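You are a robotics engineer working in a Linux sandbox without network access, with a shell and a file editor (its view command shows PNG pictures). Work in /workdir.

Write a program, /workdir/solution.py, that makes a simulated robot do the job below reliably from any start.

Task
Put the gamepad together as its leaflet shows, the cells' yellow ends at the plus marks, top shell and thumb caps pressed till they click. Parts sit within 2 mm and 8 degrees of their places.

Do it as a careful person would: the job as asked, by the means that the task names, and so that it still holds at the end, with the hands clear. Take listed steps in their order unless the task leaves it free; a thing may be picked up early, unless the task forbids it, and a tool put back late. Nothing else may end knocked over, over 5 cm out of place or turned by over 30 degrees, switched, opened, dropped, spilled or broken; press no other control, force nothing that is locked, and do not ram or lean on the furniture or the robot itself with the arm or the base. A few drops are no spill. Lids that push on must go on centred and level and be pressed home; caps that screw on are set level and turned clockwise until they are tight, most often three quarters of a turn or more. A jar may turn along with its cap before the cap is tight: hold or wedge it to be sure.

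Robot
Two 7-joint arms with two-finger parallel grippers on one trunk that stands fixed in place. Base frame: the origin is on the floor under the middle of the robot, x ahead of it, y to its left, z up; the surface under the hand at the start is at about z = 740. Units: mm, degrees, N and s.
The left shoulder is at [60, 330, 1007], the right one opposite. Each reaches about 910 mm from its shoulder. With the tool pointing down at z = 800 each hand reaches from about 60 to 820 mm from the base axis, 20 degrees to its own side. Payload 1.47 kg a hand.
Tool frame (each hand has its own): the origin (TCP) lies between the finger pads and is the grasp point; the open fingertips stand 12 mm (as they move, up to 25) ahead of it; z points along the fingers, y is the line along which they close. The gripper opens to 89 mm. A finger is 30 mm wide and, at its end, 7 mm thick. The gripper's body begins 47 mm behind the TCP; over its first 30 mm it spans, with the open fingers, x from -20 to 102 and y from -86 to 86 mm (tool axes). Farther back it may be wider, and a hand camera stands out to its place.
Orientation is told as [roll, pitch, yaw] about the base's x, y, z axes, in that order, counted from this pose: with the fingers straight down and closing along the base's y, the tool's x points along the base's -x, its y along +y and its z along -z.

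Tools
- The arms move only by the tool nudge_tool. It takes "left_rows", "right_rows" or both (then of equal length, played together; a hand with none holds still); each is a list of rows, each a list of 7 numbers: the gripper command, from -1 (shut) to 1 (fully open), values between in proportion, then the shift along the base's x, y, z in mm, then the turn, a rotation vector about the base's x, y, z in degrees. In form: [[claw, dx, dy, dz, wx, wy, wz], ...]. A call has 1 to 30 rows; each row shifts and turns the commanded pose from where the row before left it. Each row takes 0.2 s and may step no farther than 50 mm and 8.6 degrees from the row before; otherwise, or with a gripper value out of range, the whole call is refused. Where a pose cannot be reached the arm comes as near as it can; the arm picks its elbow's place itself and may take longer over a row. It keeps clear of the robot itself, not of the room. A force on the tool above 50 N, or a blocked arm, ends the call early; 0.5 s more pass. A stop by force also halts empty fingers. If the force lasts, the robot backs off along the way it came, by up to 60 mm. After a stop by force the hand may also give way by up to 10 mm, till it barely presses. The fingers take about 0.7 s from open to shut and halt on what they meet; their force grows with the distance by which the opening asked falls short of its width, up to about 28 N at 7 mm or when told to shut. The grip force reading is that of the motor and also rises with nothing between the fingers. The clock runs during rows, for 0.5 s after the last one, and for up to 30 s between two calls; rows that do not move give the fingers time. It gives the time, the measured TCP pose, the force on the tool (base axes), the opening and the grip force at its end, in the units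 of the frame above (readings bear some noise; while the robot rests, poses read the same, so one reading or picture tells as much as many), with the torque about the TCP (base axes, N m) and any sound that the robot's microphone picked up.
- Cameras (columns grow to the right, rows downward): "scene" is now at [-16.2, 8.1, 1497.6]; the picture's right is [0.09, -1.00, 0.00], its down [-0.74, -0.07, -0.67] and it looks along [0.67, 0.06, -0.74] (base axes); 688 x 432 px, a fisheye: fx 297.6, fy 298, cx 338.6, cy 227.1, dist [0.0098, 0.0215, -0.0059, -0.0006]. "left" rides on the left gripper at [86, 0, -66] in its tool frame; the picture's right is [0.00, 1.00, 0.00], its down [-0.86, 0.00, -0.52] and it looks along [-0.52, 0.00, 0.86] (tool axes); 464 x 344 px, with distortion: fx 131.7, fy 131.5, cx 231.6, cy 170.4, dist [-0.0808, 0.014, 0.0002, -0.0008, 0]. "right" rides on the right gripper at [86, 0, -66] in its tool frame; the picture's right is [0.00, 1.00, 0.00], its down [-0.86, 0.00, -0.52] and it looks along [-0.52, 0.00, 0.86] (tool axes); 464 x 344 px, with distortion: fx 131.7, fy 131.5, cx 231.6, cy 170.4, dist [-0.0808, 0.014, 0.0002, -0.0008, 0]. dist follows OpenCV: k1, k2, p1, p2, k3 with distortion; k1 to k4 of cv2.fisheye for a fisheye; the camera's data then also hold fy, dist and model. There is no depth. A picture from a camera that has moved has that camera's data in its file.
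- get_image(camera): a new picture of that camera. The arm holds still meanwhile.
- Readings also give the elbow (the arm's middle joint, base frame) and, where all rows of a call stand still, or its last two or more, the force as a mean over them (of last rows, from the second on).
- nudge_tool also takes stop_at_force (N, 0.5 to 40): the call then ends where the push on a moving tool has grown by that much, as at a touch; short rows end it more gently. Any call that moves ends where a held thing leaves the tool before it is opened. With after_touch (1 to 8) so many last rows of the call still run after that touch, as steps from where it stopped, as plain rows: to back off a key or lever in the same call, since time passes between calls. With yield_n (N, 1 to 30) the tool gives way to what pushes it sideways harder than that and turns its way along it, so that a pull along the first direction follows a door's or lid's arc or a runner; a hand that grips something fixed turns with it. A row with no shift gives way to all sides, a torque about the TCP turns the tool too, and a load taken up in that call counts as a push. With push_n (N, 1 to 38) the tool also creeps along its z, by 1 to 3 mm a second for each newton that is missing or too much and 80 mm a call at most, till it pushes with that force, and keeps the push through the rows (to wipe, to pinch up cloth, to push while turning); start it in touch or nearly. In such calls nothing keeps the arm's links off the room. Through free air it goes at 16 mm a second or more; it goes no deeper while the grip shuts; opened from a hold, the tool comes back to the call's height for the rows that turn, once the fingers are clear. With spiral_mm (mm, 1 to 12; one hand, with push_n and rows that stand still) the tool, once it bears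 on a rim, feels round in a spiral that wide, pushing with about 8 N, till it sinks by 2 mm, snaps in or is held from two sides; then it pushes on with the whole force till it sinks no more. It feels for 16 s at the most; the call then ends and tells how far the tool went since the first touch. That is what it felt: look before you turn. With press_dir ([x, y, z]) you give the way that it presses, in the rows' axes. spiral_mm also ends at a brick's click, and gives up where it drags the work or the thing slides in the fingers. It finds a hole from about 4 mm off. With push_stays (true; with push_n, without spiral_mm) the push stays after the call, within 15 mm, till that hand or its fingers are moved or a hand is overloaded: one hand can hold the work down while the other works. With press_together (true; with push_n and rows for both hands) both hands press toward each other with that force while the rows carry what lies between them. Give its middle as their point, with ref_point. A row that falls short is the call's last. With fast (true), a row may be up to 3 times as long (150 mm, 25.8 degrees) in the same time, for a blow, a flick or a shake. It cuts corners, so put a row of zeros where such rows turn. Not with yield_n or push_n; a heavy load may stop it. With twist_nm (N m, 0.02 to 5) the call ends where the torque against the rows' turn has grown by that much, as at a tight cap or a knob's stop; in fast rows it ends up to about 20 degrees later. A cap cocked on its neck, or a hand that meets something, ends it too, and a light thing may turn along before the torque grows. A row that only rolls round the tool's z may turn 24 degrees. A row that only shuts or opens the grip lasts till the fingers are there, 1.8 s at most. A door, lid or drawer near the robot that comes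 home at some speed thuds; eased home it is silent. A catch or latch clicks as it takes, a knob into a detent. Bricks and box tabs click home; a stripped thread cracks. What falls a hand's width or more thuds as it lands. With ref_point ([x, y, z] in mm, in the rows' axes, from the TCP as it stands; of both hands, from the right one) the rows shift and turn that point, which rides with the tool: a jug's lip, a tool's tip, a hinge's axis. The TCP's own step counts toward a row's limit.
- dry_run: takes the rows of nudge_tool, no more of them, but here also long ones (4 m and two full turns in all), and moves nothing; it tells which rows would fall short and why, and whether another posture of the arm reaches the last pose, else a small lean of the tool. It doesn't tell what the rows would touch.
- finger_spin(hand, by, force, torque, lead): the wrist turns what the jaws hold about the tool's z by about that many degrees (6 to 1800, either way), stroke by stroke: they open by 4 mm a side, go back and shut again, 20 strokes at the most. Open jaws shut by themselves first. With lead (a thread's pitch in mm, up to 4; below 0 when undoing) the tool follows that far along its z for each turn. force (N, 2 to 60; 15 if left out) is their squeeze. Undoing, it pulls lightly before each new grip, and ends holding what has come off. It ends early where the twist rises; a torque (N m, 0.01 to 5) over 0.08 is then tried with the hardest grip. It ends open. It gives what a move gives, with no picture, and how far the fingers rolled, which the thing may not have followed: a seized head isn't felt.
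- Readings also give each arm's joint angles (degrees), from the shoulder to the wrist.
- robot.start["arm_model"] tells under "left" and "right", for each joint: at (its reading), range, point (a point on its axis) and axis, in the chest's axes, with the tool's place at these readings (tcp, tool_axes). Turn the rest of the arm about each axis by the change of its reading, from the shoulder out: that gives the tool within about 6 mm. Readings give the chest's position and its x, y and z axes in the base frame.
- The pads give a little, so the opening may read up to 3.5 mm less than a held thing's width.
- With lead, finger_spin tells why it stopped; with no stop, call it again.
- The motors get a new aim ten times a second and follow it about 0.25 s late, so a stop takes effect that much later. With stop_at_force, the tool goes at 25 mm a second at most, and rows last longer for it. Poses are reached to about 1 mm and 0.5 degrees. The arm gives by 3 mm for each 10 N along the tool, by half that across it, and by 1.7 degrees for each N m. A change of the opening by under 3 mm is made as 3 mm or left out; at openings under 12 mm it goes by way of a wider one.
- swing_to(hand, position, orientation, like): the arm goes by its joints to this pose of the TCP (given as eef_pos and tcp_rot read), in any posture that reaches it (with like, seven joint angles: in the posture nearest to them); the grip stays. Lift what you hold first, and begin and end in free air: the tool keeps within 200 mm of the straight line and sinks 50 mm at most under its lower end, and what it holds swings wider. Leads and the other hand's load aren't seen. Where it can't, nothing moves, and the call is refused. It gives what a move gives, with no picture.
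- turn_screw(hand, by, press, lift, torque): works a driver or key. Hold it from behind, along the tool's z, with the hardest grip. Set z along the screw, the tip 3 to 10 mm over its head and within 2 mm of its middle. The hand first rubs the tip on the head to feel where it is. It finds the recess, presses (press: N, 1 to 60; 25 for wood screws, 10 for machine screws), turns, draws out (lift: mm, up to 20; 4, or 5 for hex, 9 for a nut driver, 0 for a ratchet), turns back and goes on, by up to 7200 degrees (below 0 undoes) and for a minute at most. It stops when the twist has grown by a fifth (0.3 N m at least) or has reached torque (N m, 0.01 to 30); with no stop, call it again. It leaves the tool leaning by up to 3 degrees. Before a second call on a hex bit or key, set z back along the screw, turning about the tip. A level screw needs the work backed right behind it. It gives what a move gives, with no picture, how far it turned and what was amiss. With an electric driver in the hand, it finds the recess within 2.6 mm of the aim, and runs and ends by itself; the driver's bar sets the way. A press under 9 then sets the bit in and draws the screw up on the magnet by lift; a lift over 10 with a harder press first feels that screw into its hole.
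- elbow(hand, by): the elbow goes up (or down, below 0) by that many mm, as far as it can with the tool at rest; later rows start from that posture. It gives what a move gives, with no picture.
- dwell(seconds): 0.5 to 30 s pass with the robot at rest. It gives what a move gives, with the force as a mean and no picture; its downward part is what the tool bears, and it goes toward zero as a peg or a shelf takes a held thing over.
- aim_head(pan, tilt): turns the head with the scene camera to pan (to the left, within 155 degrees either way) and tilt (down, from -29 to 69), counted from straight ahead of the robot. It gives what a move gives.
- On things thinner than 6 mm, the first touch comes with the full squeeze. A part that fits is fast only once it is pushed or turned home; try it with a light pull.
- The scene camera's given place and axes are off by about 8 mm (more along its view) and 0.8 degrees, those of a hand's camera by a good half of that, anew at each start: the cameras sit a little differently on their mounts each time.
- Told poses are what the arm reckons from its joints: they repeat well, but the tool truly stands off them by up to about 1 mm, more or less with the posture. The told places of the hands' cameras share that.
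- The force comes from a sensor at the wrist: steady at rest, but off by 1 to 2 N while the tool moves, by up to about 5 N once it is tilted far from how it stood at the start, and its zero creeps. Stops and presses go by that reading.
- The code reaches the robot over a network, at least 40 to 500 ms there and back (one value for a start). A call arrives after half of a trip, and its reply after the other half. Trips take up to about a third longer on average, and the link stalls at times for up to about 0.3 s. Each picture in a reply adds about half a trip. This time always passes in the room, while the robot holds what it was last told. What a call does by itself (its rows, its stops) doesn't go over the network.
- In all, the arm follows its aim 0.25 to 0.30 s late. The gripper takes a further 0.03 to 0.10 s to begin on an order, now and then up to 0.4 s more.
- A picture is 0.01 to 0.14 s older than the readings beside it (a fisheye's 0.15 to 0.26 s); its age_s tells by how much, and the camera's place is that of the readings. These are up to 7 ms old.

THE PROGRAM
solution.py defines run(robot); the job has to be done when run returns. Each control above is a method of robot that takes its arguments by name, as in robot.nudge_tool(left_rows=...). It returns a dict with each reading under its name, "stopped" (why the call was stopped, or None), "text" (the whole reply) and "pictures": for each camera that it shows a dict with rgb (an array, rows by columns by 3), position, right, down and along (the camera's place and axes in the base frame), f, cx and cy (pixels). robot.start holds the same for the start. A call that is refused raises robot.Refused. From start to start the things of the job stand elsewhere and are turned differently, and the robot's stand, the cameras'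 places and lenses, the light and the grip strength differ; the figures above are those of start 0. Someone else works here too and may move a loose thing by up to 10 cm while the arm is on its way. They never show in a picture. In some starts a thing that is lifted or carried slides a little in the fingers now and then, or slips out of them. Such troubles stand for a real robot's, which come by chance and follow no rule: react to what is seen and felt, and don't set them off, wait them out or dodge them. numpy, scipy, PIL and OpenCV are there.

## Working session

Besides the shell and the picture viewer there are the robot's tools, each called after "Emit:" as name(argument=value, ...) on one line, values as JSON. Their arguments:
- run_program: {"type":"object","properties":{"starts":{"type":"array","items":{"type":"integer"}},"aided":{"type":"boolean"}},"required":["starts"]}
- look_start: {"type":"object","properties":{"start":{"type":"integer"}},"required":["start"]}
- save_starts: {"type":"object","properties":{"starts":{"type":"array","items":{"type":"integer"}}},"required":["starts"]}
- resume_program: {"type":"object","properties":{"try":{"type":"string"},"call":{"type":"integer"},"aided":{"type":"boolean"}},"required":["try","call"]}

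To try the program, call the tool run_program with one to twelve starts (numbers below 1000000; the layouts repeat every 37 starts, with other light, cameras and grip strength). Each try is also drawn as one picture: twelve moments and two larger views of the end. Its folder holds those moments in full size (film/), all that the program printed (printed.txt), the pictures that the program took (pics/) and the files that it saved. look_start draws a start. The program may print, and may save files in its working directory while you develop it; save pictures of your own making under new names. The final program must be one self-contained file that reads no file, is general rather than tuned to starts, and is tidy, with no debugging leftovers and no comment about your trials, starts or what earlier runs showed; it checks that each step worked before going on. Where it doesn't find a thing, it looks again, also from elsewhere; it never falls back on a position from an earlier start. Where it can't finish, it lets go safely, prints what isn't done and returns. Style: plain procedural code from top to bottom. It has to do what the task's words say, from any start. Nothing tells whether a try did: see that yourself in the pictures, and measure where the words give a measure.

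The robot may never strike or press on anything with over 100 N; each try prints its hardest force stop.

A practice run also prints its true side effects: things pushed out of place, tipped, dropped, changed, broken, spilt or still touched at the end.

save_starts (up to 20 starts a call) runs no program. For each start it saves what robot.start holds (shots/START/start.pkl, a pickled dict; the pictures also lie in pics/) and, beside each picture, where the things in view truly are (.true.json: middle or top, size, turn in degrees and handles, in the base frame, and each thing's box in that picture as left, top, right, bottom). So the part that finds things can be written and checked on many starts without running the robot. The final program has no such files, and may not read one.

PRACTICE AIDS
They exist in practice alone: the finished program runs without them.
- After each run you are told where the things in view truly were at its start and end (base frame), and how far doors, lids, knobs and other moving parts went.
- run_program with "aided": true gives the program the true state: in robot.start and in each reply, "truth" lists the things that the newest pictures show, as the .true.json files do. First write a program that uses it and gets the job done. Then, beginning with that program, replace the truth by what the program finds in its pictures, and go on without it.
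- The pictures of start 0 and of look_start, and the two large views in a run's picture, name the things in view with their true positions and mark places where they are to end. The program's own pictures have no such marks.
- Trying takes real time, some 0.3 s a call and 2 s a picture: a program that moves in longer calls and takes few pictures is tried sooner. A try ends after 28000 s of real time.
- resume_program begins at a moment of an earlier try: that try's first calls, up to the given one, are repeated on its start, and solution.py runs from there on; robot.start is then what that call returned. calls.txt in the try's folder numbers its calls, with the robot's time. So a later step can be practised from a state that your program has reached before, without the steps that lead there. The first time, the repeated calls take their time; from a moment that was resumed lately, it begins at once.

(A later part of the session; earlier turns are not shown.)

```bash
cd /workdir && python3 dev/sm.py 026; sed -n '/STEP speaker/,$p' runs/026_start50/log.txt | cut -c1-190 | head -40; echo;  sed -n '/STEP right motor/,$p' runs/026_start62/log.txt | cut -c1-230 | head -60
```

```text
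== 026_start41 The gamepad is together. [('854.9', '1613')]
 right motor c85: s2.47 t2.8 p-0.9
 right cell c125: s1.72 t3.8 t-0.2 p-0.4
 right stick c187: s1.45 t3.6 t-0.4 p-0.6
 top shell c267: t2.5 p1.9 SNAP p0.6
 left cap c289: t6.4 t6.1 t6.3 t6.3 t6.0 t6.3 t6.3 t6.2 t6.3 t6.2 t6.3 t6.4 t6.2 t6.3 t6.3 t6.2 t6.2 t6.2 t6.2 t6.4 t6.2 t6.2 t6.3 t6.0 t6.3 t6.2 t6.2 t6.2 t6.1 t6.1 t6.1 t6.2 NOSEAT s2.13 t0.8 p1.2 SNAP p-0.1
 right cap c399: s2.03 t6.9 t7.0 t1.3 p1.0 SNAP p-0.2
 plain 6.6/-0.1 3.2/-1.0 0.0/-0.4 9.4/-0.1 0.0/-0.4 1.6/-0.7 1.2/0.1 1.4/-0.8
== 026_start50  left motor, right motor, left cell, right cell, board, left stick, right stick, direction pad, menu strip, button pad, top shell, left cap, right cap [('99.2', '186')]
 speaker c47: DROPc56 [583.0 -20.6 791.1  NOSEAT s0.99 s1.1 NOLIFT s1.0 NOLIFT s1.19 NOLIFT s1.12 NOLIFT s1.01 NOLIFT FAILED speaker
 plain
== 026_start54 The gamepad is together. [('710.6', '1366')]
 right motor c85: s0.61 s1.95 s2.35 t2.7 p-0.8
 right cell c129: s1.78 t-0.2 p-0.4
 left stick c169: t4.4 t0.1 p-0.4
 right stick c191: s1.4 t3.1 t-1.1 p-0.5
 top shell c271: t9.9 t3.9 t3.4 p1.9 p1.6 p1.8 SNAP p0.6
 left cap c304: t6.1 t6.3 t6.1 t0.5 p0.7 SNAP p-0.2
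 right cap c337: s2.08 t6.9 t7.1 t1.7 p0.9 SNAP p0.1
 plain 6.3/0.0 2.7/-0.8 -0.3/-0.2 2.9/0.2 -0.4/-0.7 0.3/0.3 -0.7/-0.7
== 026_start62 Not put in: right motor, left cell, right cell, board, left stick, right stick, direction pad, menu strip, button pad, top shell, left cap, right cap [('182.5', '326')]
 right motor c85: s1.57 t3.1 STOP( the force on the tool passed its limit at 50 N (t) snone snone snone STOP( the force on the tool passed its limit at 50 N (t) s2.39 s1.89 STOP( the force on the tool passed its limit at 59 N (t) STOP( the force on the tool changed by as much as was a) STOP( the force on the tool changed by as much as was a) NOLIFT s3.06 STOP( the force on the tool passed its limit at 53 N (t) NOLIFT s2.97 NOLIFT STOP( the force on the tool passed its limit at 53 N (t) snone STOP( the force on th
 plain 6.3/0.5 2.2/-0.7
STEP speaker call 47 t 99.2 real 186
   SEARCH speaker [4, 6, 8, 11, 13, 15] [629.7 178.8 744.0 | 0.0 0.0 0.0] 11 1.86
   SEARCH speaker [49] [630.2 178.3 744.0 | 0.0 0.0 0.0] 1 1.78
   fit005 0.82 speaker [630.2 178.4 743.9 | 0.0 0.0 -89.9] d[-0.0, 0.0, -0.1, 0.0, 0.0, 0.0]
      JUDGE 0.92
   fit006 0.82 speaker [630.2 178.3 744.0 | 0.0 0.0 -89.9] d[0.0, 0.0, -0.0, 0.0, 0.0, 0.0]
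      JUDGE 0.92
  c52 [631.9 177.9 782.4 | 0.0 0.0 -179.9] F[-0.1, -0.1, -0.2] w28.8 {'stop_at_force': 5} 
  c53 [631.5 178.0 769.9 | 0.0 0.0 -179.9] F[-0.3, 0.5, -0.1] w28.8 {'stop_at_force': 5} 
  c54 [631.5 177.9 770.8 | 0.0 0.0 -179.9] F[0.1, 0.3, -0.1] w17.6  
  c56 [583.0 -20.6 791.1 | 0.0 -0.1 -179.9] F[0.0, -0.2, 0.2] w0.0  stopped in row 14 (left hand): the held thing left the tool; the commanded pose is now the measured one
   SEATED True False left
  c57 [582.8 -20.6 790.8 | 0.1 0.0 -179.9] F[-0.1, 0.2, -0.2] w4.0  
   SEARCH speaker [61] [581.0 8.8 742.0 | 0.0 0.0 0.0] 1 0.99
   SEARCH speaker [64] [580.2 8.2 742.0 | 0.0 0.0 0.0] 1 1.1
   fit007 0.61 speaker [580.6 7.6 751.5 | 0.0 0.0 -89.9] d[0.6, 0.5, 9.5, 0.0, 0.0, 0.0]
      JUDGE 0.94
   fit008 0.61 speaker [580.6 7.6 751.5 | 0.0 0.0 -89.9] d[-0.0, -0.0, 0.0, 0.0, 0.0, 0.0]
      JUDGE 0.94
  c67 [582.7 8.3 790.0 | -0.2 0.1 -179.9] F[0.0, 0.4, -0.4] w28.3 {'stop_at_force': 5} 
  c68 [583.7 7.3 786.5 | -0.1 0.1 -179.9] F[0.3, 0.3, 0.1] w28.3 {'stop_at_force': 5} stopped in row 4 (left hand): touch
   SEATED False False left
  c69 [583.2 7.2 787.1 | -0.2 0.1 -179.9] F[0.3, -1.1, 1.5] w33.1  
   SEARCH speaker [72] [580.3 9.4 742.0 | 0.0 0.0 0.0] 1 1.0
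   fit009 0.61 speaker [580.6 8.7 751.8 | 0.0 0.0 -89.9] d[0.7, 0.3, 9.8, 0.0, 0.0, 0.0]
      JUDGE 0.89
   fit010 0.61 speaker [580.6 8.7 751.8 | 0.0 0.0 -89.9] d[-0.0, 0.0, 0.0, 0.0, 0.0, 0.0]
      JUDGE 0.89
  c75 [583.0 8.0 790.7 | 0.1 -0.1 -179.9] F[0.2, 0.3, -0.3] w28.8 {'stop_at_force': 5} 
  c76 [583.4 7.6 786.6 | 0.2 0.0 -179.9] F[0.0, 0.1, 0.2] w28.8 {'stop_at_force': 5} stopped in row 4 (left hand): touch
   SEATED False False left
  c77 [583.3 7.1 787.1 | 0.1 0.0 -179.9] F[-0.3, -1.0, 0.7] w33.6  
   SEARCH speaker [80] [580.6 10.0 742.0 | 0.0 0.0 0.0] 1 1.19
   fit011 0.59 speaker [580.8 9.3 751.5 | 0.0 0.0 -89.9] d[0.7, 0.1, 9.5, 0.0, 0.0, 0.0]
      JUDGE 0.91
   fit012 0.59 speaker [580.8 9.3 751.6 | 0.0 0.0 -89.9] d[-0.0, -0.0, 0.0, 0.0, 0.0, 0.0]
      JUDGE 0.91
  c83 [582.9 10.2 788.8 | -0.4 0.2 179.9] F[0.1, -0.6, -0.8] w28.3 {'stop_at_force': 5} 
  c84 [583.8 9.5 787.4 | -0.2 -0.0 -179.9] F[-0.3, 0.0, 0.6] w28.8 {'stop_at_force': 5} stopped in row 3 (left hand): touch
   SEATED False False left

STEP right motor call 85 t 182.5 real 326
   SEARCH motor [4, 6, 8, 11, 13, 15] [694.3 120.7 744.0 | 0.0 0.0 -89.6] 12 2.75
   SEARCH motor [87] [655.8 102.7 744.0 | 0.0 0.0 -103.4] 1 2.19
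   SEARCH motor [89] [656.5 102.7 744.0 | 0.0 0.0 -103.2] 1 1.57
   fit015 0.45 motor [656.3 103.0 738.1 | 0.0 0.0 -104.0] d[-0.2, -0.3, -5.9, 0.0, 0.0, -0.8]
      JUDGE 0.55
   fit016 0.43 motor [656.4 102.9 740.0 | 0.0 0.0 -102.9] d[0.1, 0.1, -0.0, 0.0, 0.0, 1.0]
      JUDGE 0.54
  c92 [656.0 106.6 791.2 | -7.6 2.0 -103.1] F[-0.3, 0.2, -0.2] w30.9 {'stop_at_force': 5} 
  c93 [656.6 106.8 773.3 | -7.6 2.0 -103.1] F[-0.1, -0.3, -0.7] w30.9 {'stop_at_force': 5} 
  c94 [656.7 106.7 773.6 | -7.7 1.9 -103.1] F[-0.4, -0.3, -0.2] w20.1  
   fit017 0.76 lower shell [630.8 -119.3 748.2 | -0.2 -0.2 -89.6] d[-0.3, 0.1, 0.2, 0.2, -0.2, 0.3]
   fit018 0.25 motor held [-1.0 0.1 -34.1 | 0.4 7.7 0.2] d[-0.1, 0.1, -0.3, 0.3, -0.2, 0.0]
      JUDGE 0.37
  c99 [604.2 -173.2 788.1 | -7.5 0.6 -89.8] F[0.1, -0.2, -0.4] w20.1 {'stop_at_force': 3} 
   TOUCH [-0.6  0.1] 3.1 2.6
   SEATED True True left
  c100 [604.1 -173.3 787.9 | -7.5 0.6 -89.8] F[0.0, -0.3, -0.5] w25.2  
   fit019 0.77 motor [603.1 -177.6 751.0 | 0.0 0.0 -84.2] d[0.6, -1.6, 0.0, 0.0, 0.0, 5.4]
      JUDGE 2.68
  c105 [599.5 -191.9 799.4 | -5.0 -4.0 138.6] F[0.2, -0.3, -0.6] w0.0 {'stop_at_force': 3} 
  c106 [594.5 -173.2 793.8 | -3.0 -0.4 104.7] F[0.0, -0.3, -0.6] w0.0 {'stop_at_force': 3} 
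  c108 [549.8 -271.9 838.1 | 1.3 -1.5 -88.1] F[0.0, -0.1, 0.1] w88.8  stopped in row 7 (right hand): the force on the tool passed its limit at 50 N (the readings are from after the stop) (hand on the other arm); the commanded pose
   SEARCH motor [109] none
   SEARCH motor [111] none
   SEARCH motor [113] none
  c114 [576.3 -248.6 849.7 | 0.6 -2.9 -81.0] F[-6.3, -0.3, 2.4] w87.6  stopped in row 3 (left hand): the force on the tool passed its limit at 50 N (the readings are from after the stop) (hand on the other arm); the commanded pose
   SEARCH motor [115] [603.8 -178.8 744.0 | 0.0 0.0 -79.5] 4 2.39
   SEARCH motor [117] [603.6 -178.1 744.0 | 0.0 0.0 -73.9] 6 1.89
  c118 [614.8 -253.8 805.7 | 4.3 1.7 -88.8] F[1.1, -0.7, 0.9] w30.9  stopped in row 4 (left hand): the force on the tool passed its limit at 59 N (the readings are from after the stop) (hand on the other arm); the commanded pose i
   fit020 0.55 motor [603.6 -177.6 747.4 | 0.0 0.0 -83.4] d[-0.6, 0.1, 3.4, 0.0, 0.0, -9.5]
      JUDGE 1.38
   fit021 0.54 motor [603.6 -177.6 744.1 | 0.0 0.0 -83.3] d[0.0, -0.0, 0.1, 0.0, 0.0, 0.1]
      JUDGE 1.37
  c120 [615.5 -255.7 805.8 | 2.4 0.7 -88.0] F[0.8, -1.5, 0.2] w30.9 {'stop_at_force': 5} stopped in row 3 (right hand): the force on the tool changed by as much as was asked (hand on the other arm); the commanded pose now lies on 
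  c121 [615.1 -255.8 805.1 | 2.4 1.0 -87.5] F[0.1, -1.2, 0.5] w30.9 {'stop_at_force': 5} stopped in row 3 (right hand): the force on the tool changed by as much as was asked (hand on the other arm); the commanded pose now lies on 
   SEATED False False right
  c122 [614.9 -256.6 805.2 | 2.1 0.5 -87.1] F[1.3, -1.9, 0.2] w35.7  
   SEARCH motor [125] [603.6 -178.4 744.0 | 0.0 0.0 -80.3] 6 3.06
  c126 [619.8 -232.0 803.0 | 5.7 1.1 -89.2] F[-0.4, 0.6, 0.5] w30.3  stopped in row 5 (right hand): the force on the tool passed its limit at 53 N (the readings are from after the stop) (hand on the other arm); the commanded pose 
   fit022 0.40 motor [603.6 -178.4 744.3 | 0.0 0.0 -80.8] d[0.0, 0.0, 0.3, 0.0, 0.0, -0.5]
      JUDGE 0.36
   fit023 0.42 motor [603.6 -178.5 744.0 | 0.0 0.0 -82.5] d[0.0, -0.0, 0.0, 0.0, 0.0, -1.7]
      JUDGE 0.37
   SEATED False False right
  c128 [620.6 -237.9 802.6 | 3.2 0.4 -88.5] F[0.2, -0.2, -0.1] w35.7  
   SEARCH motor [131] [603.8 -178.4 744.0 | 0.0 0.0 -80.6] 7 2.97
   fit024 0.37 motor [603.9 -178.3 745.9 | 0.0 0.0 -80.4] d[-0.1, 0.1, 1.9, 0.0, 0.0, 0.2]
      JUDGE 0.45
   fit025 0.38 motor [603.8 -178.4 744.1 | 0.0 0.0 -82.1] d[0.1, -0.1, 0.1, 0.0, 0.0, -1.7]
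      JUDGE 0.43
   SEATED False False right
  c134 [603.6 -178.2 799.3 | -0.0 0.1 -80.4] F[0.0, 0.3, 0.4] w35.7  
  c136 [583.7 -194.5 805.1 | -3.3 -3.7 -77.8] F[-0.2, 4.3, -2.2] w88.5  stopped in row 5 (right hand): the force on the tool passed its limit at 53 N (the readings are from after the stop) (hand on the other arm); the commanded po
   SEARCH motor [137] none
  c138 [571.0 -200.0 832.7 | -3.1 1.5 -79.7] F[-8.3, 6.2, -1.2] w87.6  stopped in row 4 (right hand): the force on the tool passed its limit at 60 N (the readings are from after the stop) (hand on the other arm); the commanded pos
   SEARCH motor [139] none
   SEARCH motor [141] none
  c142 [568.3 -196.3 842.8 | -1.6 0.1 -81.5] F[-1.8, 0.4, -3.9] w87.6  stopped in row 5 (right hand): the force on the tool passed its limit at 62 N (the readings are from after the stop) (hand on the other arm); the commanded pos
   SEARCH motor [143] none
```

View /workdir/runs/026_start41/film.png

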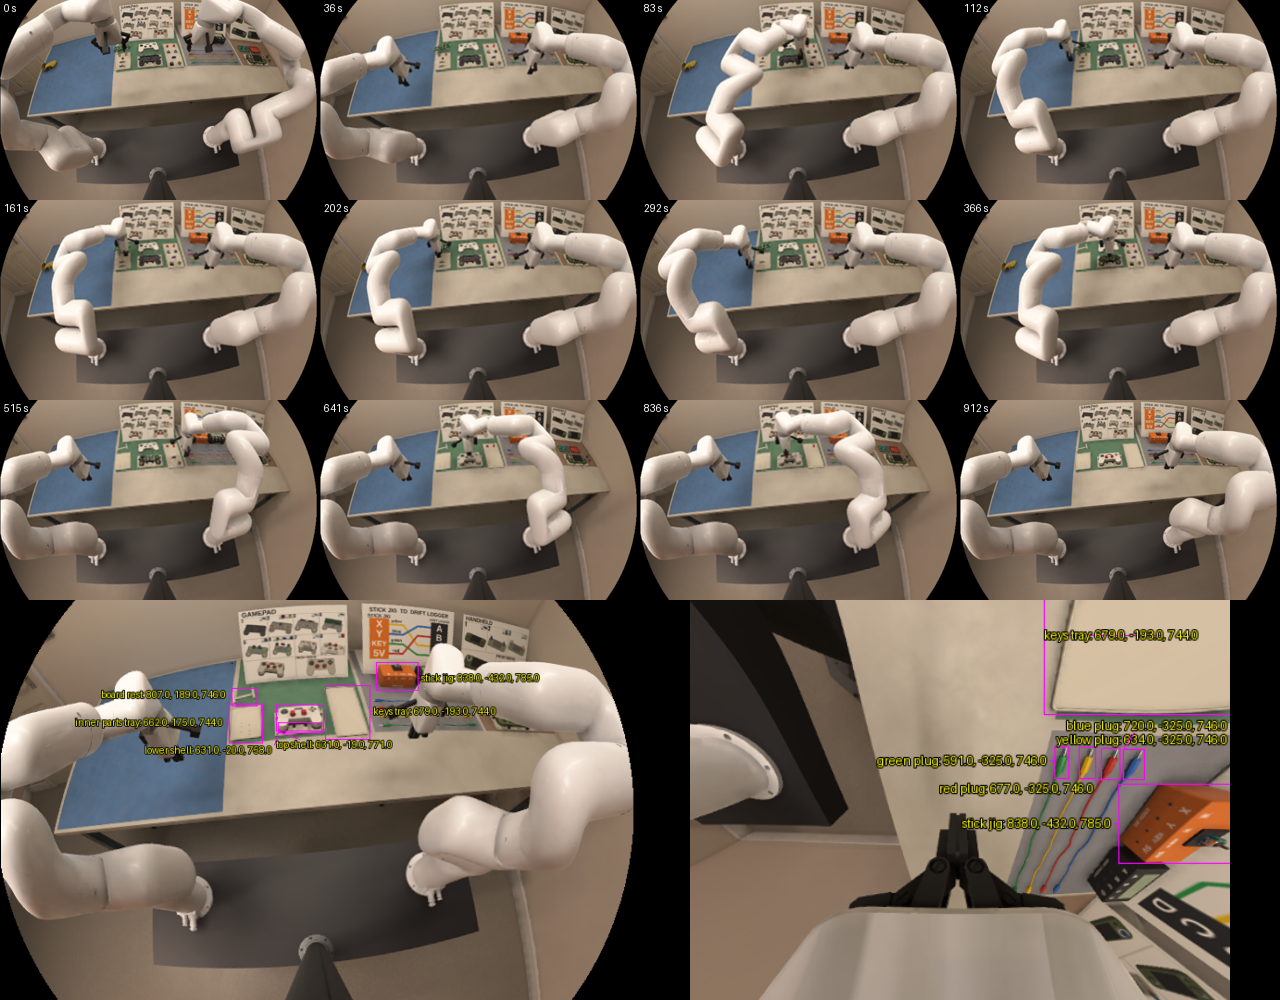

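```bash
cd /workdir/dev && export OMP_NUM_THREADS=1 OPENBLAS_NUM_THREADS=1 && cat inhand.py && python3 inhand.py 1.5 01 02 2>&1 | cut -c1-170 | head -60; grep -l "left the tool" ../runs/*/log.txt ../runs/*/printed.txt; grep -h "left the tool" ../runs/*/log.txt ../runs/*/printed.txt | cut -c1-150
```

```text
# usage: inhand.py thr runprefix...   true in-hand place (middle) against the expected and the fitted one
from lib import *
NAMES={'speaker':'speaker','motor':'rumble motor','cell':'battery cell','board':'gamepad board','stick module':'plug-in stick module','direction pad':'direction pad','menu strip':'menu key strip','button pad':'button pad','top shell':'top shell','thumb cap':'red thumb cap','lower shell':'lower shell'}
thr=float(sys.argv[1]);S={}
for run in [r for a in sys.argv[2:] for r in sorted(glob.glob(f'/workdir/runs/{a}*'))]:
    for f in sorted(glob.glob(run+'/fit*.pkl')):
        r=load(f);b=r['loose'][0][0]
        if not b['hand']: continue
        v=r['views'][0];tr=load(f"{run}/pic{v['pic']:03d}.pkl")['truth']
        if not tr: continue
        mid=(0,0,KINDS[b['kind']]['height']/2);exp=carry(b['pose'],mid)
        c=[t for t in tr if t['name']==NAMES[b['kind']]]
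        if not c: print(run[-10:],f[-7:-4],b['kind'],'not in truth');continue
        t=min(c,key=lambda t:norm(carry(inv(v['tool']),t['centre'])-exp));d=carry(inv(v['tool']),t['centre'])-exp
        S.setdefault(b['kind'],[]).append(d)
        if norm(d)>thr or t['tilt']>2.5: print(run[-10:],f[-7:-4],b['kind'],d.round(1),'tilt',t['tilt'],'yaw',t['yaw'],'w',v['width'])
for k,d in S.items(): print(k,len(d),np.median(d,0).round(1),np.std(d,0).round(1))
11_start10 028 cell [-0.6 -0.1 -0.1] tilt 3 yaw -90.0 w 10.5
11_start10 038 stick module [-1.3  0.2 -1.3] tilt 10 yaw -89.0 w 16.5
011_start2 028 cell [ 0.4 -0.2  0.2] tilt 5 yaw -90.0 w 10.5
011_start2 038 stick module [-0.4 -0.1 -0.3] tilt 5 yaw -91.0 w 16.4
011_start2 043 stick module [-0.   0.9 -0.1] tilt 3 yaw -90.0 w 17.6
011_start2 068 thumb cap [-1.2  0.   1.3] tilt 0 yaw -90.0 w 18.1
11_start21 020 cell [-0.8  0.2 -0.2] tilt 3 yaw -90.0 w 10.4
11_start21 030 board [-0.8  1.1  1.3] tilt 0 yaw -90.0 w 48.8
11_start21 055 button pad [ 0.5  0.1 -2. ] tilt 0 yaw -90.0 w 18.8
011_start7 008 speaker [0.6 0.4 0.4] tilt 4 yaw -90.0 w 17.1
011_start7 013 motor [-1.4 -0.1  1.2] tilt 0 yaw -93.0 w 19.6
011_start7 033 board [-1.9  0.5  0.5] tilt 0 yaw -90.0 w 49.3
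011_start7 038 stick module [ 0.7  1.5 -0.2] tilt 0 yaw -90.0 w 17.8
011_start7 053 menu strip [0.2 0.4 1.5] tilt 0 yaw -90.0 w 5.9
011_start7 073 thumb cap [-0.4 -0.7  0.6] tilt 4 yaw -90.0 w 18.5
12_start21 010 thumb cap [165.   96.7 -53.5] tilt 0 yaw 84.0 w 0.0
12_start21 012 thumb cap [167.2  94.6 -48.4] tilt 0 yaw 84.0 w 0.0
20_start13 048 direction pad [ 1.9  0.3 -0.6] tilt 1 yaw 0.0 w 22.9
20_start13 069 thumb cap [0.9 0.5 1.5] tilt 1 yaw -90.0 w 18.0
20_start17 045 direction pad [-1.3 -0.7  0.5] tilt 0 yaw 0.0 w 22.9
20_start17 050 menu strip [-1.3 -0.   1.5] tilt 1 yaw -89.0 w 5.9
20_start17 066 thumb cap [-1.  -0.8  1.2] tilt 0 yaw -88.0 w 18.1
20_start17 069 thumb cap [-1.4 -0.7  1.2] tilt 0 yaw -88.0 w 18.1
20_start17 075 thumb cap [-1.1 -0.8  1. ] tilt 0 yaw -89.0 w 18.1
20_start17 078 thumb cap [-1.8 -0.8  0.6] tilt 1 yaw -90.0 w 18.1
20_start17 081 thumb cap [-2.3 -0.8  0.1] tilt 1 yaw -89.0 w 18.1
20_start21 013 motor [-1.9  0.4 -0.4] tilt 0 yaw -92.0 w 19.6
20_start21 035 board [-1.2  0.7  2. ] tilt 3 yaw -90.0 w 48.0
20_start21 055 menu strip [-0.4  0.3  1.6] tilt 0 yaw -90.0 w 6.0
20_start25 053 board [0.5 0.7 3.5] tilt 3 yaw -90.0 w 49.2
20_start25 085 top shell [-0.7  0.7  0.6] tilt 3 yaw -89.0 w 60.7
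20_start30 030 cell [-0.3 -0.4 -0.2] tilt 3 yaw -90.0 w 10.4
20_start30 040 stick module [ 0.3  1.5 -0.1] tilt 1 yaw -90.0 w 17.6
20_start30 045 stick module [0.3 2.  0.2] tilt 1 yaw -91.0 w 17.6
020_start4 018 motor [-1.5 -0.4 -0. ] tilt 0 yaw -93.0 w 19.5
020_start4 023 cell [-1.6 -0.3  0.3] tilt 5 yaw -89.0 w 10.5
020_start4 033 board [-1.6 -0.2 -1. ] tilt 0 yaw -90.0 w 49.1
24_start41 010 speaker [-0.  -0.2  4.6] tilt 3 yaw -90.0 w 17.6
24_start50 010 speaker [-0.3 -0.7  4.6] tilt 1 yaw -108.0 w 17.6
26_start41 008 speaker [ 0.1 -0.4  0.5] tilt 3 yaw -90.0 w 17.6
26_start41 038 stick module [1.1 1.9 0.1] tilt 0 yaw -90.0 w 18.0
26_start41 070 thumb cap [-1.  -0.7  1. ] tilt 0 yaw -88.0 w 18.0
26_start41 072 thumb cap [-0.9 -1.1  0.5] tilt 1 yaw -88.0 w 18.0
26_start54 008 speaker [-0.3  0.6  0.9] tilt 7 yaw -94.0 w 17.9
26_start54 028 cell [-1.   0.5  0.3] tilt 3 yaw -90.0 w 10.5
26_start54 038 stick module [-0.2  0.   0.3] tilt 3 yaw -90.0 w 17.9
26_start54 053 menu strip [-1.2 -0.   2. ] tilt 0 yaw -89.0 w 5.9
26_start62 018 motor [ 1.4 -0.1  4.4] tilt 0 yaw -88.0 w 20.1
speaker 17 [ 0.2 -0.   0.5] [0.4 0.5 1.4]
motor 28 [-0.5 -0.1  0. ] [0.6 0.3 0.9]
cell 25 [-0.4  0.1  0.2] [0.5 0.4 0.4]
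board 13 [-0.4  0.1  0.6] [0.8 0.4 1.1]
stick module 24 [-0.2  0.9 -0.1] [0.6 0.6 0.5]
direction pad 12 [-0.1  0.2  0.1] [0.8 0.5 0.5]
menu strip 12 [-0.1  0.3  0.7] [0.6 0.3 0.7]
button pad 13 [0.  0.1 0.3] [0.6 0.6 0.7]
top shell 14 [ 0.1  0.1 -0.5] [0.7 0.4 0.4]
thumb cap 61 [-0.3  0.1  0.2] [29.7 17.   9.1]
../runs/011_start21/log.txt
../runs/020_start17/log.txt
../runs/022_start17/log.txt
../runs/026_start50/log.txt
../runs/008_start2/printed.txt
  c51 [633.7 30.7 790.9 | 0.0 0.0 179.9] F[0.2, 0.0, 0.3] w0.0  stopped in row 8 (left hand): the held thing left the tool; the commanded pose is now 
  c51 [551.8 189.2 803.0 | 0.1 -0.0 178.5] F[0.1, -0.1, -0.2] w0.0  stopped in row 6 (left hand): the held thing left the tool; the commanded pose is 
  c116 [555.0 121.7 802.7 | 0.0 0.4 177.1] F[-0.3, 0.2, 0.3] w0.0  stopped in row 2 (left hand): the held thing left the tool; the commanded pose is n
  c56 [583.0 -20.6 791.1 | 0.0 -0.1 -179.9] F[0.0, -0.2, 0.2] w0.0  stopped in row 14 (left hand): the held thing left the tool; the commanded pose is
stopped stopped in row 2 (right hand): the held thing left the tool; the commanded pose is now the measured one
```

```bash
cd /workdir && cat dev/spk.py; for r in 021 022 023; do echo == $r; grep -v "^   fit\|JUDGE\|SEARCH" runs/${r}_start17/log.txt | cut -c1-170 | head -34; done; sed -n 50,57p runs/026_start50/calls.txt | cut -c1-200
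```

```text
def run(robot):
    rig=restore(robot,'020_start17',43);hand='left';host=rig.built['lower shell']
    for kd,nm,at,hold,st in (('motor','rumble motor',(598,254),(0,0,6.5),1),('speaker','speaker',(564.8,282.1),(0,0,0.8),0),('cell','battery cell',(531,284),None,3)):
        part=new_thing(kd,frame((*at,744),-93))
        if hold: part['hold']=hold
        ok=pick(rig,hand,part,host['pose']@frame(STEPS[st][3]));g=shifted(rig.aim[hand],z=-12);base=rise(rig,hand,812)
        move(rig,hand,base,step=22);o=[]
        for k in range(14):
            s=move(rig,hand,shifted(base,-10,-180),base,step=22)
            v=look(rig,hand);t=min([t for t in v['truth'] if t['name']==nm],key=lambda t:norm(t['centre']-v['tool'][:3,3]))
            note(kd,k,rig.reading['time_s'],opening(rig,hand),(np.subtract(t['centre'],v['tool'][:3,3])).round(1),t['tilt'],t['yaw'])
            if opening(rig,hand)<5: break
        move(rig,hand,base);move(rig,hand,shifted(g,z=8));move(rig,hand,g,step=1,stop_at_force=3);release(rig,hand,part)
== 021
  c48 [567.3 281.0 769.9 | 0.1 0.1 177.0] F[0.1, 0.2, 0.1] w28.9 {'stop_at_force': 5} 
  c49 [567.3 281.6 770.8 | 0.1 -0.0 177.0] F[0.1, -0.1, 0.1] w17.8  
  c56 [591.0 258.0 788.8 | 0.1 -0.0 177.0] F[-0.5, 0.6, 1.3] w17.0  stopped in row 4 (left hand): the force on the tool passed its limit at 50 N (the readings are from af
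DEPTH 1.0 True 1.5 [17.8, 17.0, 17.0, 17.0, 17.0, 17.0] {'name': 'speaker', 'centre': [589.0, 258.0, 765.0], 'size': [18.0, 18.0, 10.0], 'yaw': -92.0, 'tilt': 1, 'foot_to
  c58 [589.8 259.2 788.3 | 0.1 -0.0 177.0] F[-0.5, 0.2, 1.3] w17.0 {'stop_at_force': 3} stopped in row 7 (left hand): touch
  c59 [590.3 258.5 787.1 | 0.1 -0.0 176.9] F[-0.2, -0.1, -0.2] w21.8  
  c65 [591.0 261.3 782.2 | 0.1 -0.0 177.0] F[-0.4, 0.0, 0.7] w28.9 {'stop_at_force': 5} stopped in row 3 (left hand): touch
DEPTH 2.0 False 0.9 [28.9, 28.9, 28.9, 28.9, 28.9, 28.9, 28.9, 28.9, 28.9] {'name': 'speaker', 'centre': [589.0, 262.0, 749.0], 'size': [18.0, 18.0, 10.0], 'yaw': -91.0, 
  c75 [591.1 261.1 782.3 | 0.1 -0.0 176.9] F[-0.4, 0.1, 0.6] w28.9 {'stop_at_force': 3} stopped in row 5 (left hand): touch
  c76 [591.0 261.1 782.3 | 0.1 -0.0 176.9] F[-0.1, 0.0, -0.1] w34.0  
  c82 [591.3 262.1 782.2 | 0.1 -0.0 176.9] F[-0.2, 0.0, 0.3] w28.9 {'stop_at_force': 5} stopped in row 3 (left hand): touch
DEPTH 2.8 False 0.9 [28.9, 28.9, 28.9, 28.9, 28.9, 28.9, 28.9, 28.9, 28.9] {'name': 'speaker', 'centre': [575.0, 273.0, 749.0], 'size': [18.0, 18.0, 10.0], 'yaw': -79.0, 
  c92 [591.5 262.4 782.5 | -0.2 0.1 177.1] F[-0.5, 0.3, 0.8] w28.9 {'stop_at_force': 3} stopped in row 4 (left hand): touch
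  c93 [591.5 262.4 782.4 | -0.2 0.1 177.1] F[0.1, 0.1, 0.1] w34.0  
  c99 [576.7 273.6 772.8 | 0.4 -0.2 177.1] F[-0.1, 0.1, -0.1] w28.9 {'stop_at_force': 5} 
  c100 [576.7 273.5 772.9 | -0.1 -0.2 177.1] F[0.2, -0.2, -0.1] w17.0  
DEPTH 3.5 True 3.6 [17.0, 17.0, 17.0, 17.0, 17.0, 17.0, 17.0, 17.0, 17.0] {'name': 'speaker', 'centre': [574.0, 273.0, 762.0], 'size': [18.0, 18.0, 10.0], 'yaw': -80.0, '
  c111 [576.5 273.8 773.2 | -0.0 -0.1 177.0] F[0.0, -0.1, 0.0] w17.0 {'stop_at_force': 3} 
  c112 [576.4 273.8 773.1 | -0.0 -0.1 177.0] F[0.1, -0.1, 0.0] w21.8  
  c118 [576.6 273.5 774.1 | -0.0 -0.1 177.0] F[0.0, 0.0, -0.2] w28.9 {'stop_at_force': 5} 
  c119 [576.6 273.6 774.2 | -0.0 -0.1 177.0] F[-0.2, 0.1, 0.1] w17.0  
DEPTH 4.3 True 4.8 [17.0, 17.0, 17.0, 17.0, 17.0, 17.0, 17.0, 17.0, 17.0] {'name': 'speaker', 'centre': [574.0, 274.0, 762.0], 'size': [18.0, 18.0, 10.0], 'yaw': -80.0, '
  c130 [576.4 273.5 774.4 | 0.1 -0.0 176.9] F[-0.1, 0.1, -0.1] w17.0 {'stop_at_force': 3} 
  c131 [576.4 273.5 774.4 | 0.1 -0.0 176.9] F[0.2, 0.0, 0.1] w21.5  
== 022
  c48 [567.3 281.5 772.4 | 0.1 -0.0 176.9] F[0.4, 0.0, -0.5] w28.9 {'stop_at_force': 5} 
  c49 [567.2 281.9 772.3 | 0.1 -0.0 177.0] F[0.1, -0.1, -0.1] w17.0  
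0 90.3 17.0 27.8 [ -1.9   0.2 -23. ] 0 -93.0
1 91.5 17.0 27.4 [ -2.2   0.  -23.7] 0 -93.0
2 92.7 17.0 27.8 [ -2.   -0.1 -22.9] 0 -93.0
3 93.9 17.0 27.6 [ -2.2  -0.5 -22.8] 0 -93.0
4 95.2 17.0 27.5 [ -1.8   0.  -23.1] 0 -93.0
5 96.5 17.0 27.7 [ -2.    0.2 -25.3] 1 -92.0
6 97.7 17.0 27.8 [ -2.2   0.2 -25. ] 1 -92.0
7 98.9 17.0 27.5 [ -2.1   1.1 -25.3] 1 -92.0
8 100.2 17.0 27.5 [ -2.1  -0.5 -25.1] 1 -92.0
9 101.4 17.0 27.7 [ -2.1  -0.2 -24.8] 1 -92.0
10 102.8 17.0 27.8 [ -1.6   0.2 -24.8] 1 -93.0
11 104.0 17.0 28.1 [ -2.1  -0.4 -24.8] 1 -93.0
12 105.3 17.0 27.9 [ -1.9   0.6 -24.6] 1 -93.0
13 106.5 17.0 27.4 [ -1.9  -0.5 -25.3] 1 -93.0
14 107.9 17.0 27.8 [ -2.3  -0.3 -25.1] 1 -93.0
15 109.2 17.0 28.0 [ -1.6  -0.5 -25.2] 1 -93.0
16 110.4 17.0 28.2 [ -1.6  -0.5 -24.6] 1 -93.0
17 111.6 17.0 27.9 [ -1.6   0.  -24.6] 1 -93.0
18 112.8 17.0 27.7 [ -1.9   0.5 -24.8] 1 -93.0
19 114.1 17.0 27.8 [ -1.9   0.1 -24.6] 1 -92.0
20 115.3 17.0 27.8 [ -2.2  -0.4 -24.9] 1 -93.0
21 116.5 17.0 27.8 [ -2.3   0.3 -24.7] 1 -93.0
22 117.7 17.0 27.6 [ -1.8   0.1 -24.5] 1 -93.0
23 119.0 17.0 28.2 [ -2.   0. -25.] 1 -93.0
24 120.2 17.0 27.9 [ -2.1  -0.2 -25. ] 1 -93.0
25 121.4 17.0 27.6 [ -1.8  -0.4 -24.3] 1 -93.0
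26 122.7 17.0 27.8 [ -1.7   0.2 -24.7] 1 -92.0
27 124.0 17.0 27.8 [ -1.8   0.4 -24.3] 1 -92.0
28 125.2 17.0 28.2 [ -1.8   0.  -24.2] 1 -92.0
29 126.5 17.0 27.3 [ -2.4  -0.1 -24.8] 1 -92.0
30 127.9 17.0 28.2 [ -2.6  -0.4 -24.7] 1 -93.0
31 129.2 17.0 28.2 [ -1.6   0.1 -24.4] 1 -93.0
== 023
  c48 [597.5 254.7 775.2 | -0.0 -0.1 87.7] F[0.1, 0.1, -0.1] w30.7 {'stop_at_force': 5} 
  c49 [597.4 254.8 775.2 | -0.0 -0.1 87.7] F[0.2, 0.0, 0.1] w20.0  
motor 0 93.1 20.0 [  0.5  -0.7 -21.2] 0 -93.0
motor 1 97.8 20.0 [  0.6  -0.5 -21.5] 0 -93.0
motor 2 102.4 20.0 [ -0.1  -0.6 -20.8] 0 -93.0
motor 3 107.0 20.0 [  0.4  -0.9 -20.8] 0 -93.0
motor 4 111.7 20.0 [  0.2  -0.4 -21. ] 0 -93.0
motor 5 116.3 20.0 [  0.6  -0.7 -21.5] 0 -93.0
motor 6 120.9 20.0 [  0.3  -1.2 -21.6] 0 -93.0
motor 7 125.6 20.0 [  0.1  -0.6 -21.5] 0 -93.0
motor 8 130.2 19.6 [  0.3  -0.4 -21.7] 0 -97.0
motor 9 134.8 19.6 [ -0.2  -0.4 -21.6] 0 -97.0
motor 10 139.5 19.6 [  0.2  -0.5 -21.3] 0 -97.0
motor 11 144.1 19.6 [  0.6  -0.9 -22. ] 0 -97.0
motor 12 148.7 19.6 [ -0.3  -0.4 -21.3] 0 -97.0
motor 13 153.3 19.6 [  0.5  -0.6 -21.6] 0 -97.0
  c82 [597.6 254.4 775.5 | -0.0 -0.1 87.7] F[0.2, 0.0, 0.0] w19.6 {'stop_at_force': 3} 
  c83 [597.6 254.4 775.5 | -0.0 -0.1 87.7] F[0.0, -0.1, 0.2] w24.4  
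  c89 [564.6 281.8 770.5 | -0.1 -0.2 177.2] F[0.3, 0.0, 0.1] w28.5 {'stop_at_force': 5} 
  c90 [564.7 281.7 770.6 | -0.1 -0.3 177.2] F[0.1, -0.4, 0.2] w17.8  
speaker 0 176.2 17.8 [  0.7   0.3 -22.1] 0 -93.0
speaker 1 180.8 17.8 [  0.4   0.  -21.8] 0 -93.0
speaker 2 185.4 17.8 [  0.1  -0.2 -21.9] 0 -93.0
speaker 3 190.1 17.8 [  0.9   0.  -21.9] 0 -93.0
speaker 4 194.7 17.8 [  0.9   0.2 -21.1] 0 -93.0
speaker 5 199.5 17.8 [  0.2  -0.6 -21.4] 0 -93.0
speaker 6 204.1 17.8 [  0.5   0.3 -22.1] 0 -93.0
speaker 7 208.8 17.8 [  0.5  -0.2 -21.4] 0 -93.0
speaker 8 213.5 17.8 [ -0.1   0.  -21.7] 0 -93.0
speaker 9 218.1 17.8 [  0.4   0.4 -21.5] 0 -93.0
speaker 10 222.8 17.8 [  0.2   0.  -21.5] 0 -93.0
speaker 11 227.4 17.8 [ -0.3   0.3 -22. ] 0 -93.0
speaker 12 232.0 17.0 [  0.   -0.5 -24.7] 4 -93.0
speaker 13 236.7 17.0 [  0.3   0.5 -25. ] 4 -93.0
50 109.2 s nudge_tool
51 109.3 s get_image
52 110.5 s nudge_tool
53 112.0 s nudge_tool
54 113.1 s nudge_tool
55 114.6 s nudge_tool
56 117.8 s nudge_tool
57 118.9 s nudge_tool
```

```bash
cd /workdir && for s in 41 54; do sed -n '/STEP left cap/,$p' runs/026_start$s/log.txt | grep -v "JUDGE\|^  c.*stop_at_force\|SEARCH" | awk '/TOUCH/{printf "%s", $0; next} {print ""; print}' | sed 's/   TOUCH//g; s/ -1.5//g; s/  */ /g' | grep -v '^$' | cut -c1-420; done
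```

```text
STEP left cap call 289 t 651.5 real 1163
 fit065 0.80 top shell [630.3 -19.2 761.0 | 0.0 -0.5 -90.0] d[0.1, 0.6, 1.2, 0.5, 0.0, 0.1]
 fit066 0.70 stick module [634.9 -1.3 764.9 | 0.0 0.0 -90.0] d[1.0, 0.2, -0.0, 0.0, 0.0, -0.0]
 fit067 0.79 thumb cap [769.8 -163.8 743.7 | 0.0 0.0 -90.0] d[-0.0, -0.1, -0.3, 0.0, 0.0, 0.0]
 fit068 0.79 thumb cap [769.9 -163.8 743.9 | 0.0 0.0 -90.0] d[0.0, 0.0, -0.1, 0.0, 0.0, 0.0]
 c300 [768.3 -164.0 776.5 | -0.1 -1.9 90.2] F[0.6, -0.1, 0.6] w18.0 
 fit069 0.80 top shell [630.2 -19.8 760.7 | -0.1 -0.2 -90.4] d[0.6, -0.2, 0.9, 0.2, -0.1, -0.3]
 fit070 0.57 thumb cap held [0.5 0.5 -32.0 | 2.1 -0.3 179.8] d[0.2, 0.2, 0.5, 0.2, -0.2, 0.0]
 [-0.3 -0.1] 6.4 [ 0.9 -0.1] 6.1 [-0.3 0.1] 6.3 [ 0.1 -0.4] 6.3 [0.8 0.8] 6.0 [0. 0.] 6.3 [0. 0.5] 6.3 [-0.2 -0.3] 6.2 [-0.8 0.2] 6.3 [-0.8 -0.7] 6.2 [ 0.5 -0.6] 6.3 [-0.5 0.5] 6.4 [-0.2 -0.4] 6.2 [ 0. -0.1] 6.3 [ 0.2 -1.2] 6.3 [1. 0.8] 6.2
 fit071 0.81 top shell [630.5 -19.6 760.7 | -0.1 -0.2 -90.3] d[-0.2, 0.3, 0.9, 0.2, -0.1, 0.0]
 fit072 0.55 thumb cap held [0.5 0.4 -32.1 | 1.1 0.3 179.7] d[0.1, 0.1, -0.1, -1.0, 0.6, -0.0]
 [-0.2 0. ] 6.2 [ 0. -0.7] 6.2 [1.1 0.2] 6.2 [-0.1 0.5] 6.4 [ 0.7 -0.4] 6.2 [0.1 0.4] 6.2 [-0.7 -0.7] 6.3 [-0.5 0.6] 6.0 [-1.2 -0.4] 6.3 [ 0.5 -0.4] 6.2 [-0.5 1.1] 6.2 [-1.4 -0.6] 6.2 [-0.7 0.2] 6.1 [0.9 0.4] 6.1 [0.4 1.4] 6.1 [ 0.3 -1.4] 6.2
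 SEATED True False right
 c372 [769.6 -164.3 774.9 | 0.1 -1.3 90.2] F[0.1, -0.1, 0.8] w22.8 
 fit073 0.80 top shell [630.4 -19.3 760.8 | -0.1 -0.3 -90.1] d[-0.3, -0.1, 1.0, 0.3, -0.1, 0.2]
 fit074 0.65 stick module [635.7 0.0 764.9 | 0.0 0.0 -90.1] d[-1.4, 0.7, -0.0, 0.0, 0.0, -0.0]
 fit075 0.78 thumb cap [770.4 -164.6 744.7 | 0.0 0.0 -90.1] d[-0.2, -0.0, 2.7, 0.0, 0.0, -0.0]
 fit076 0.78 thumb cap [770.5 -164.5 744.1 | 0.0 0.0 -90.1] d[-0.0, 0.0, 0.1, 0.0, 0.0, -0.0]
 c384 [770.0 -163.9 776.9 | -0.0 -2.2 89.9] F[0.4, 0.0, 0.5] w18.0 
 fit077 0.82 top shell [630.2 -19.5 760.7 | -0.2 -0.1 -90.2] d[0.2, -0.2, 0.9, 0.1, -0.2, -0.1]
 fit078 0.54 thumb cap held [-0.2 0.4 -32.0 | 2.2 -0.3 -180.0] d[0.3, 0.2, 0.8, 0.0, -0.3, -0.0]
 [0. 0.5] 0.8
 SEATED True True right
 c390 [634.7 1.7 813.9 | -0.5 -2.3 89.8] F[0.3, -0.1, 0.2] w22.8 
 fit079 0.86 thumb cap [635.7 1.0 781.3 | 0.0 0.0 -90.2] d[-0.2, 0.2, 0.0, 0.0, 0.0, -0.0]
 PROBE 1.2
 c396 [635.2 0.9 819.3 | 0.3 -0.9 -90.1] F[-2.0, -2.4, 18.0] w0.0 {'push_n': 18} heard: snap 
 PROBE -0.1
STEP right cap call 399 t 854.9 real 1613
 fit080 0.83 top shell [630.2 -18.8 761.2 | -0.1 -0.3 -90.2] d[-0.7, -0.0, 1.4, 0.3, -0.1, 0.0]
 fit081 0.67 stick module [635.3 -38.2 764.9 | 0.0 0.0 -90.2] d[0.3, 0.8, -0.0, 0.0, 0.0, 0.0]
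 fit082 0.78 thumb cap [771.1 -216.0 744.5 | 0.0 0.0 -90.2] d[0.1, 0.0, 0.5, 0.0, 0.0, -0.0]
 fit083 0.78 thumb cap [771.1 -216.1 744.1 | 0.0 0.0 -90.2] d[0.1, -0.0, 0.1, 0.0, 0.0, -0.0]
 c412 [770.9 -215.9 776.6 | 0.1 -0.1 -90.2] F[0.4, -0.4, 0.0] w18.0 
 fit084 0.80 top shell [630.5 -18.6 760.6 | 0.4 -0.2 -90.0] d[-0.1, 0.2, 0.8, 0.2, 0.4, 0.1]
 fit085 0.45 thumb cap held [0.4 0.0 -32.2 | -0.2 -0.2 0.0] d[0.1, 0.0, 0.3, -0.1, -0.1, 0.0]
 [0.8 0.2] 6.9 [-0.1 0.4] 7.0 [-0.2 -0.9] 1.3
 SEATED True True right
 c422 [635.0 -37.3 814.4 | 0.1 -0.2 -89.7] F[0.2, -0.3, 0.1] w22.3 
 fit086 0.71 thumb cap [635.3 -37.5 781.3 | 0.0 0.0 -90.0] d[0.5, -0.4, 0.0, 0.0, 0.0, 0.0]
 PROBE 1.0
 c428 [636.5 -35.7 819.3 | 0.2 -0.9 -90.1] F[-1.8, -2.0, 18.4] w0.0 {'push_n': 18} heard: snap 
 PROBE -0.2
STEP left cap call 304 t 651.6 real 1232
 fit065 0.76 top shell [531.1 79.5 761.2 | -0.1 -0.5 -90.0] d[1.1, 0.6, 1.4, 0.5, -0.1, -0.1]
 fit066 0.69 stick module [535.7 97.8 764.9 | 0.0 0.0 -90.0] d[0.7, 0.2, 0.0, 0.0, 0.0, -0.0]
 fit067 0.76 thumb cap [707.4 -147.6 744.2 | 0.0 0.0 -90.0] d[-0.1, -0.0, 0.2, 0.0, 0.0, -0.0]
 fit068 0.76 thumb cap [707.4 -147.6 744.0 | 0.0 0.0 -90.0] d[0.0, -0.0, 0.0, 0.0, 0.0, -0.0]
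 c316 [707.3 -147.4 775.8 | -0.1 -0.1 -90.1] F[-0.3, 0.7, 0.3] w17.6 
 fit069 0.80 top shell [531.6 79.3 760.2 | 0.1 -0.0 -89.8] d[0.2, 0.5, 0.4, 0.0, 0.1, 0.2]
 fit070 0.25 thumb cap held [0.4 -0.1 -31.4 | -0.2 -0.4 0.1] d[0.1, -0.1, 0.4, -0.1, -0.5, 0.0]
 [0. 0.2] 6.1 [ 0. -0.7] 6.3 [-0.3 -0.1] 6.1 [ 0.4 -0.3] 0.5
 SEATED True True right
 c328 [536.2 98.8 810.9 | -0.0 -0.5 -90.1] F[0.3, 0.9, 0.3] w22.2 
 fit071 0.65 thumb cap [536.5 98.0 781.3 | 0.0 0.0 -89.8] d[0.6, 0.4, 0.0, 0.0, 0.0, 0.0]
 PROBE 0.7
 c334 [537.0 99.7 819.4 | 0.5 -0.5 -90.1] F[-3.3, -2.1, 17.2] w0.0 {'push_n': 18} heard: snap 
 PROBE -0.2
STEP right cap call 337 t 710.6 real 1366
 fit072 0.83 top shell [531.4 79.4 760.7 | -0.0 -0.3 -90.2] d[-0.1, -0.3, 0.9, 0.3, -0.0, -0.4]
 fit073 0.62 stick module [535.9 60.1 764.9 | 0.0 0.0 -90.2] d[0.3, 0.2, 0.0, 0.0, 0.0, -0.0]
 fit074 0.82 thumb cap [715.1 -95.7 745.0 | 0.0 0.0 -90.2] d[-0.0, 0.0, 1.0, 0.0, 0.0, 0.0]
 fit075 0.82 thumb cap [715.1 -95.9 744.2 | 0.0 0.0 -90.2] d[0.2, 0.0, 0.2, 0.0, 0.0, 0.0]
 c350 [715.3 -95.9 776.9 | 0.1 0.0 -90.0] F[0.2, 0.3, 0.4] w17.6 
 fit076 0.78 top shell [531.5 79.8 760.4 | 0.3 -0.2 -89.9] d[-0.3, 0.0, 0.6, 0.2, 0.3, 0.3]
 fit077 0.40 thumb cap held [0.4 -0.1 -31.7 | -0.2 -0.2 -0.2] d[0.3, -0.0, 1.1, -0.2, -0.1, -0.0]
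 [0.5 0.5] 6.9 [-0.4 -0.5] 7.1 [-0. 0.5] 1.7
 SEATED True True right
 c360 [536.0 61.9 814.4 | -0.2 -0.1 -89.6] F[0.3, 0.5, 0.2] w22.6 
 fit078 0.64 thumb cap [536.4 61.3 781.3 | 0.0 0.0 -89.9] d[0.2, 0.3, 0.0, 0.0, 0.0, -0.0]
 PROBE 0.9
 c366 [537.2 61.8 819.2 | 0.1 -0.8 -90.2] F[-2.5, -2.7, 17.8] w0.0 {'push_n': 18} heard: snap 
 PROBE 0.1
```

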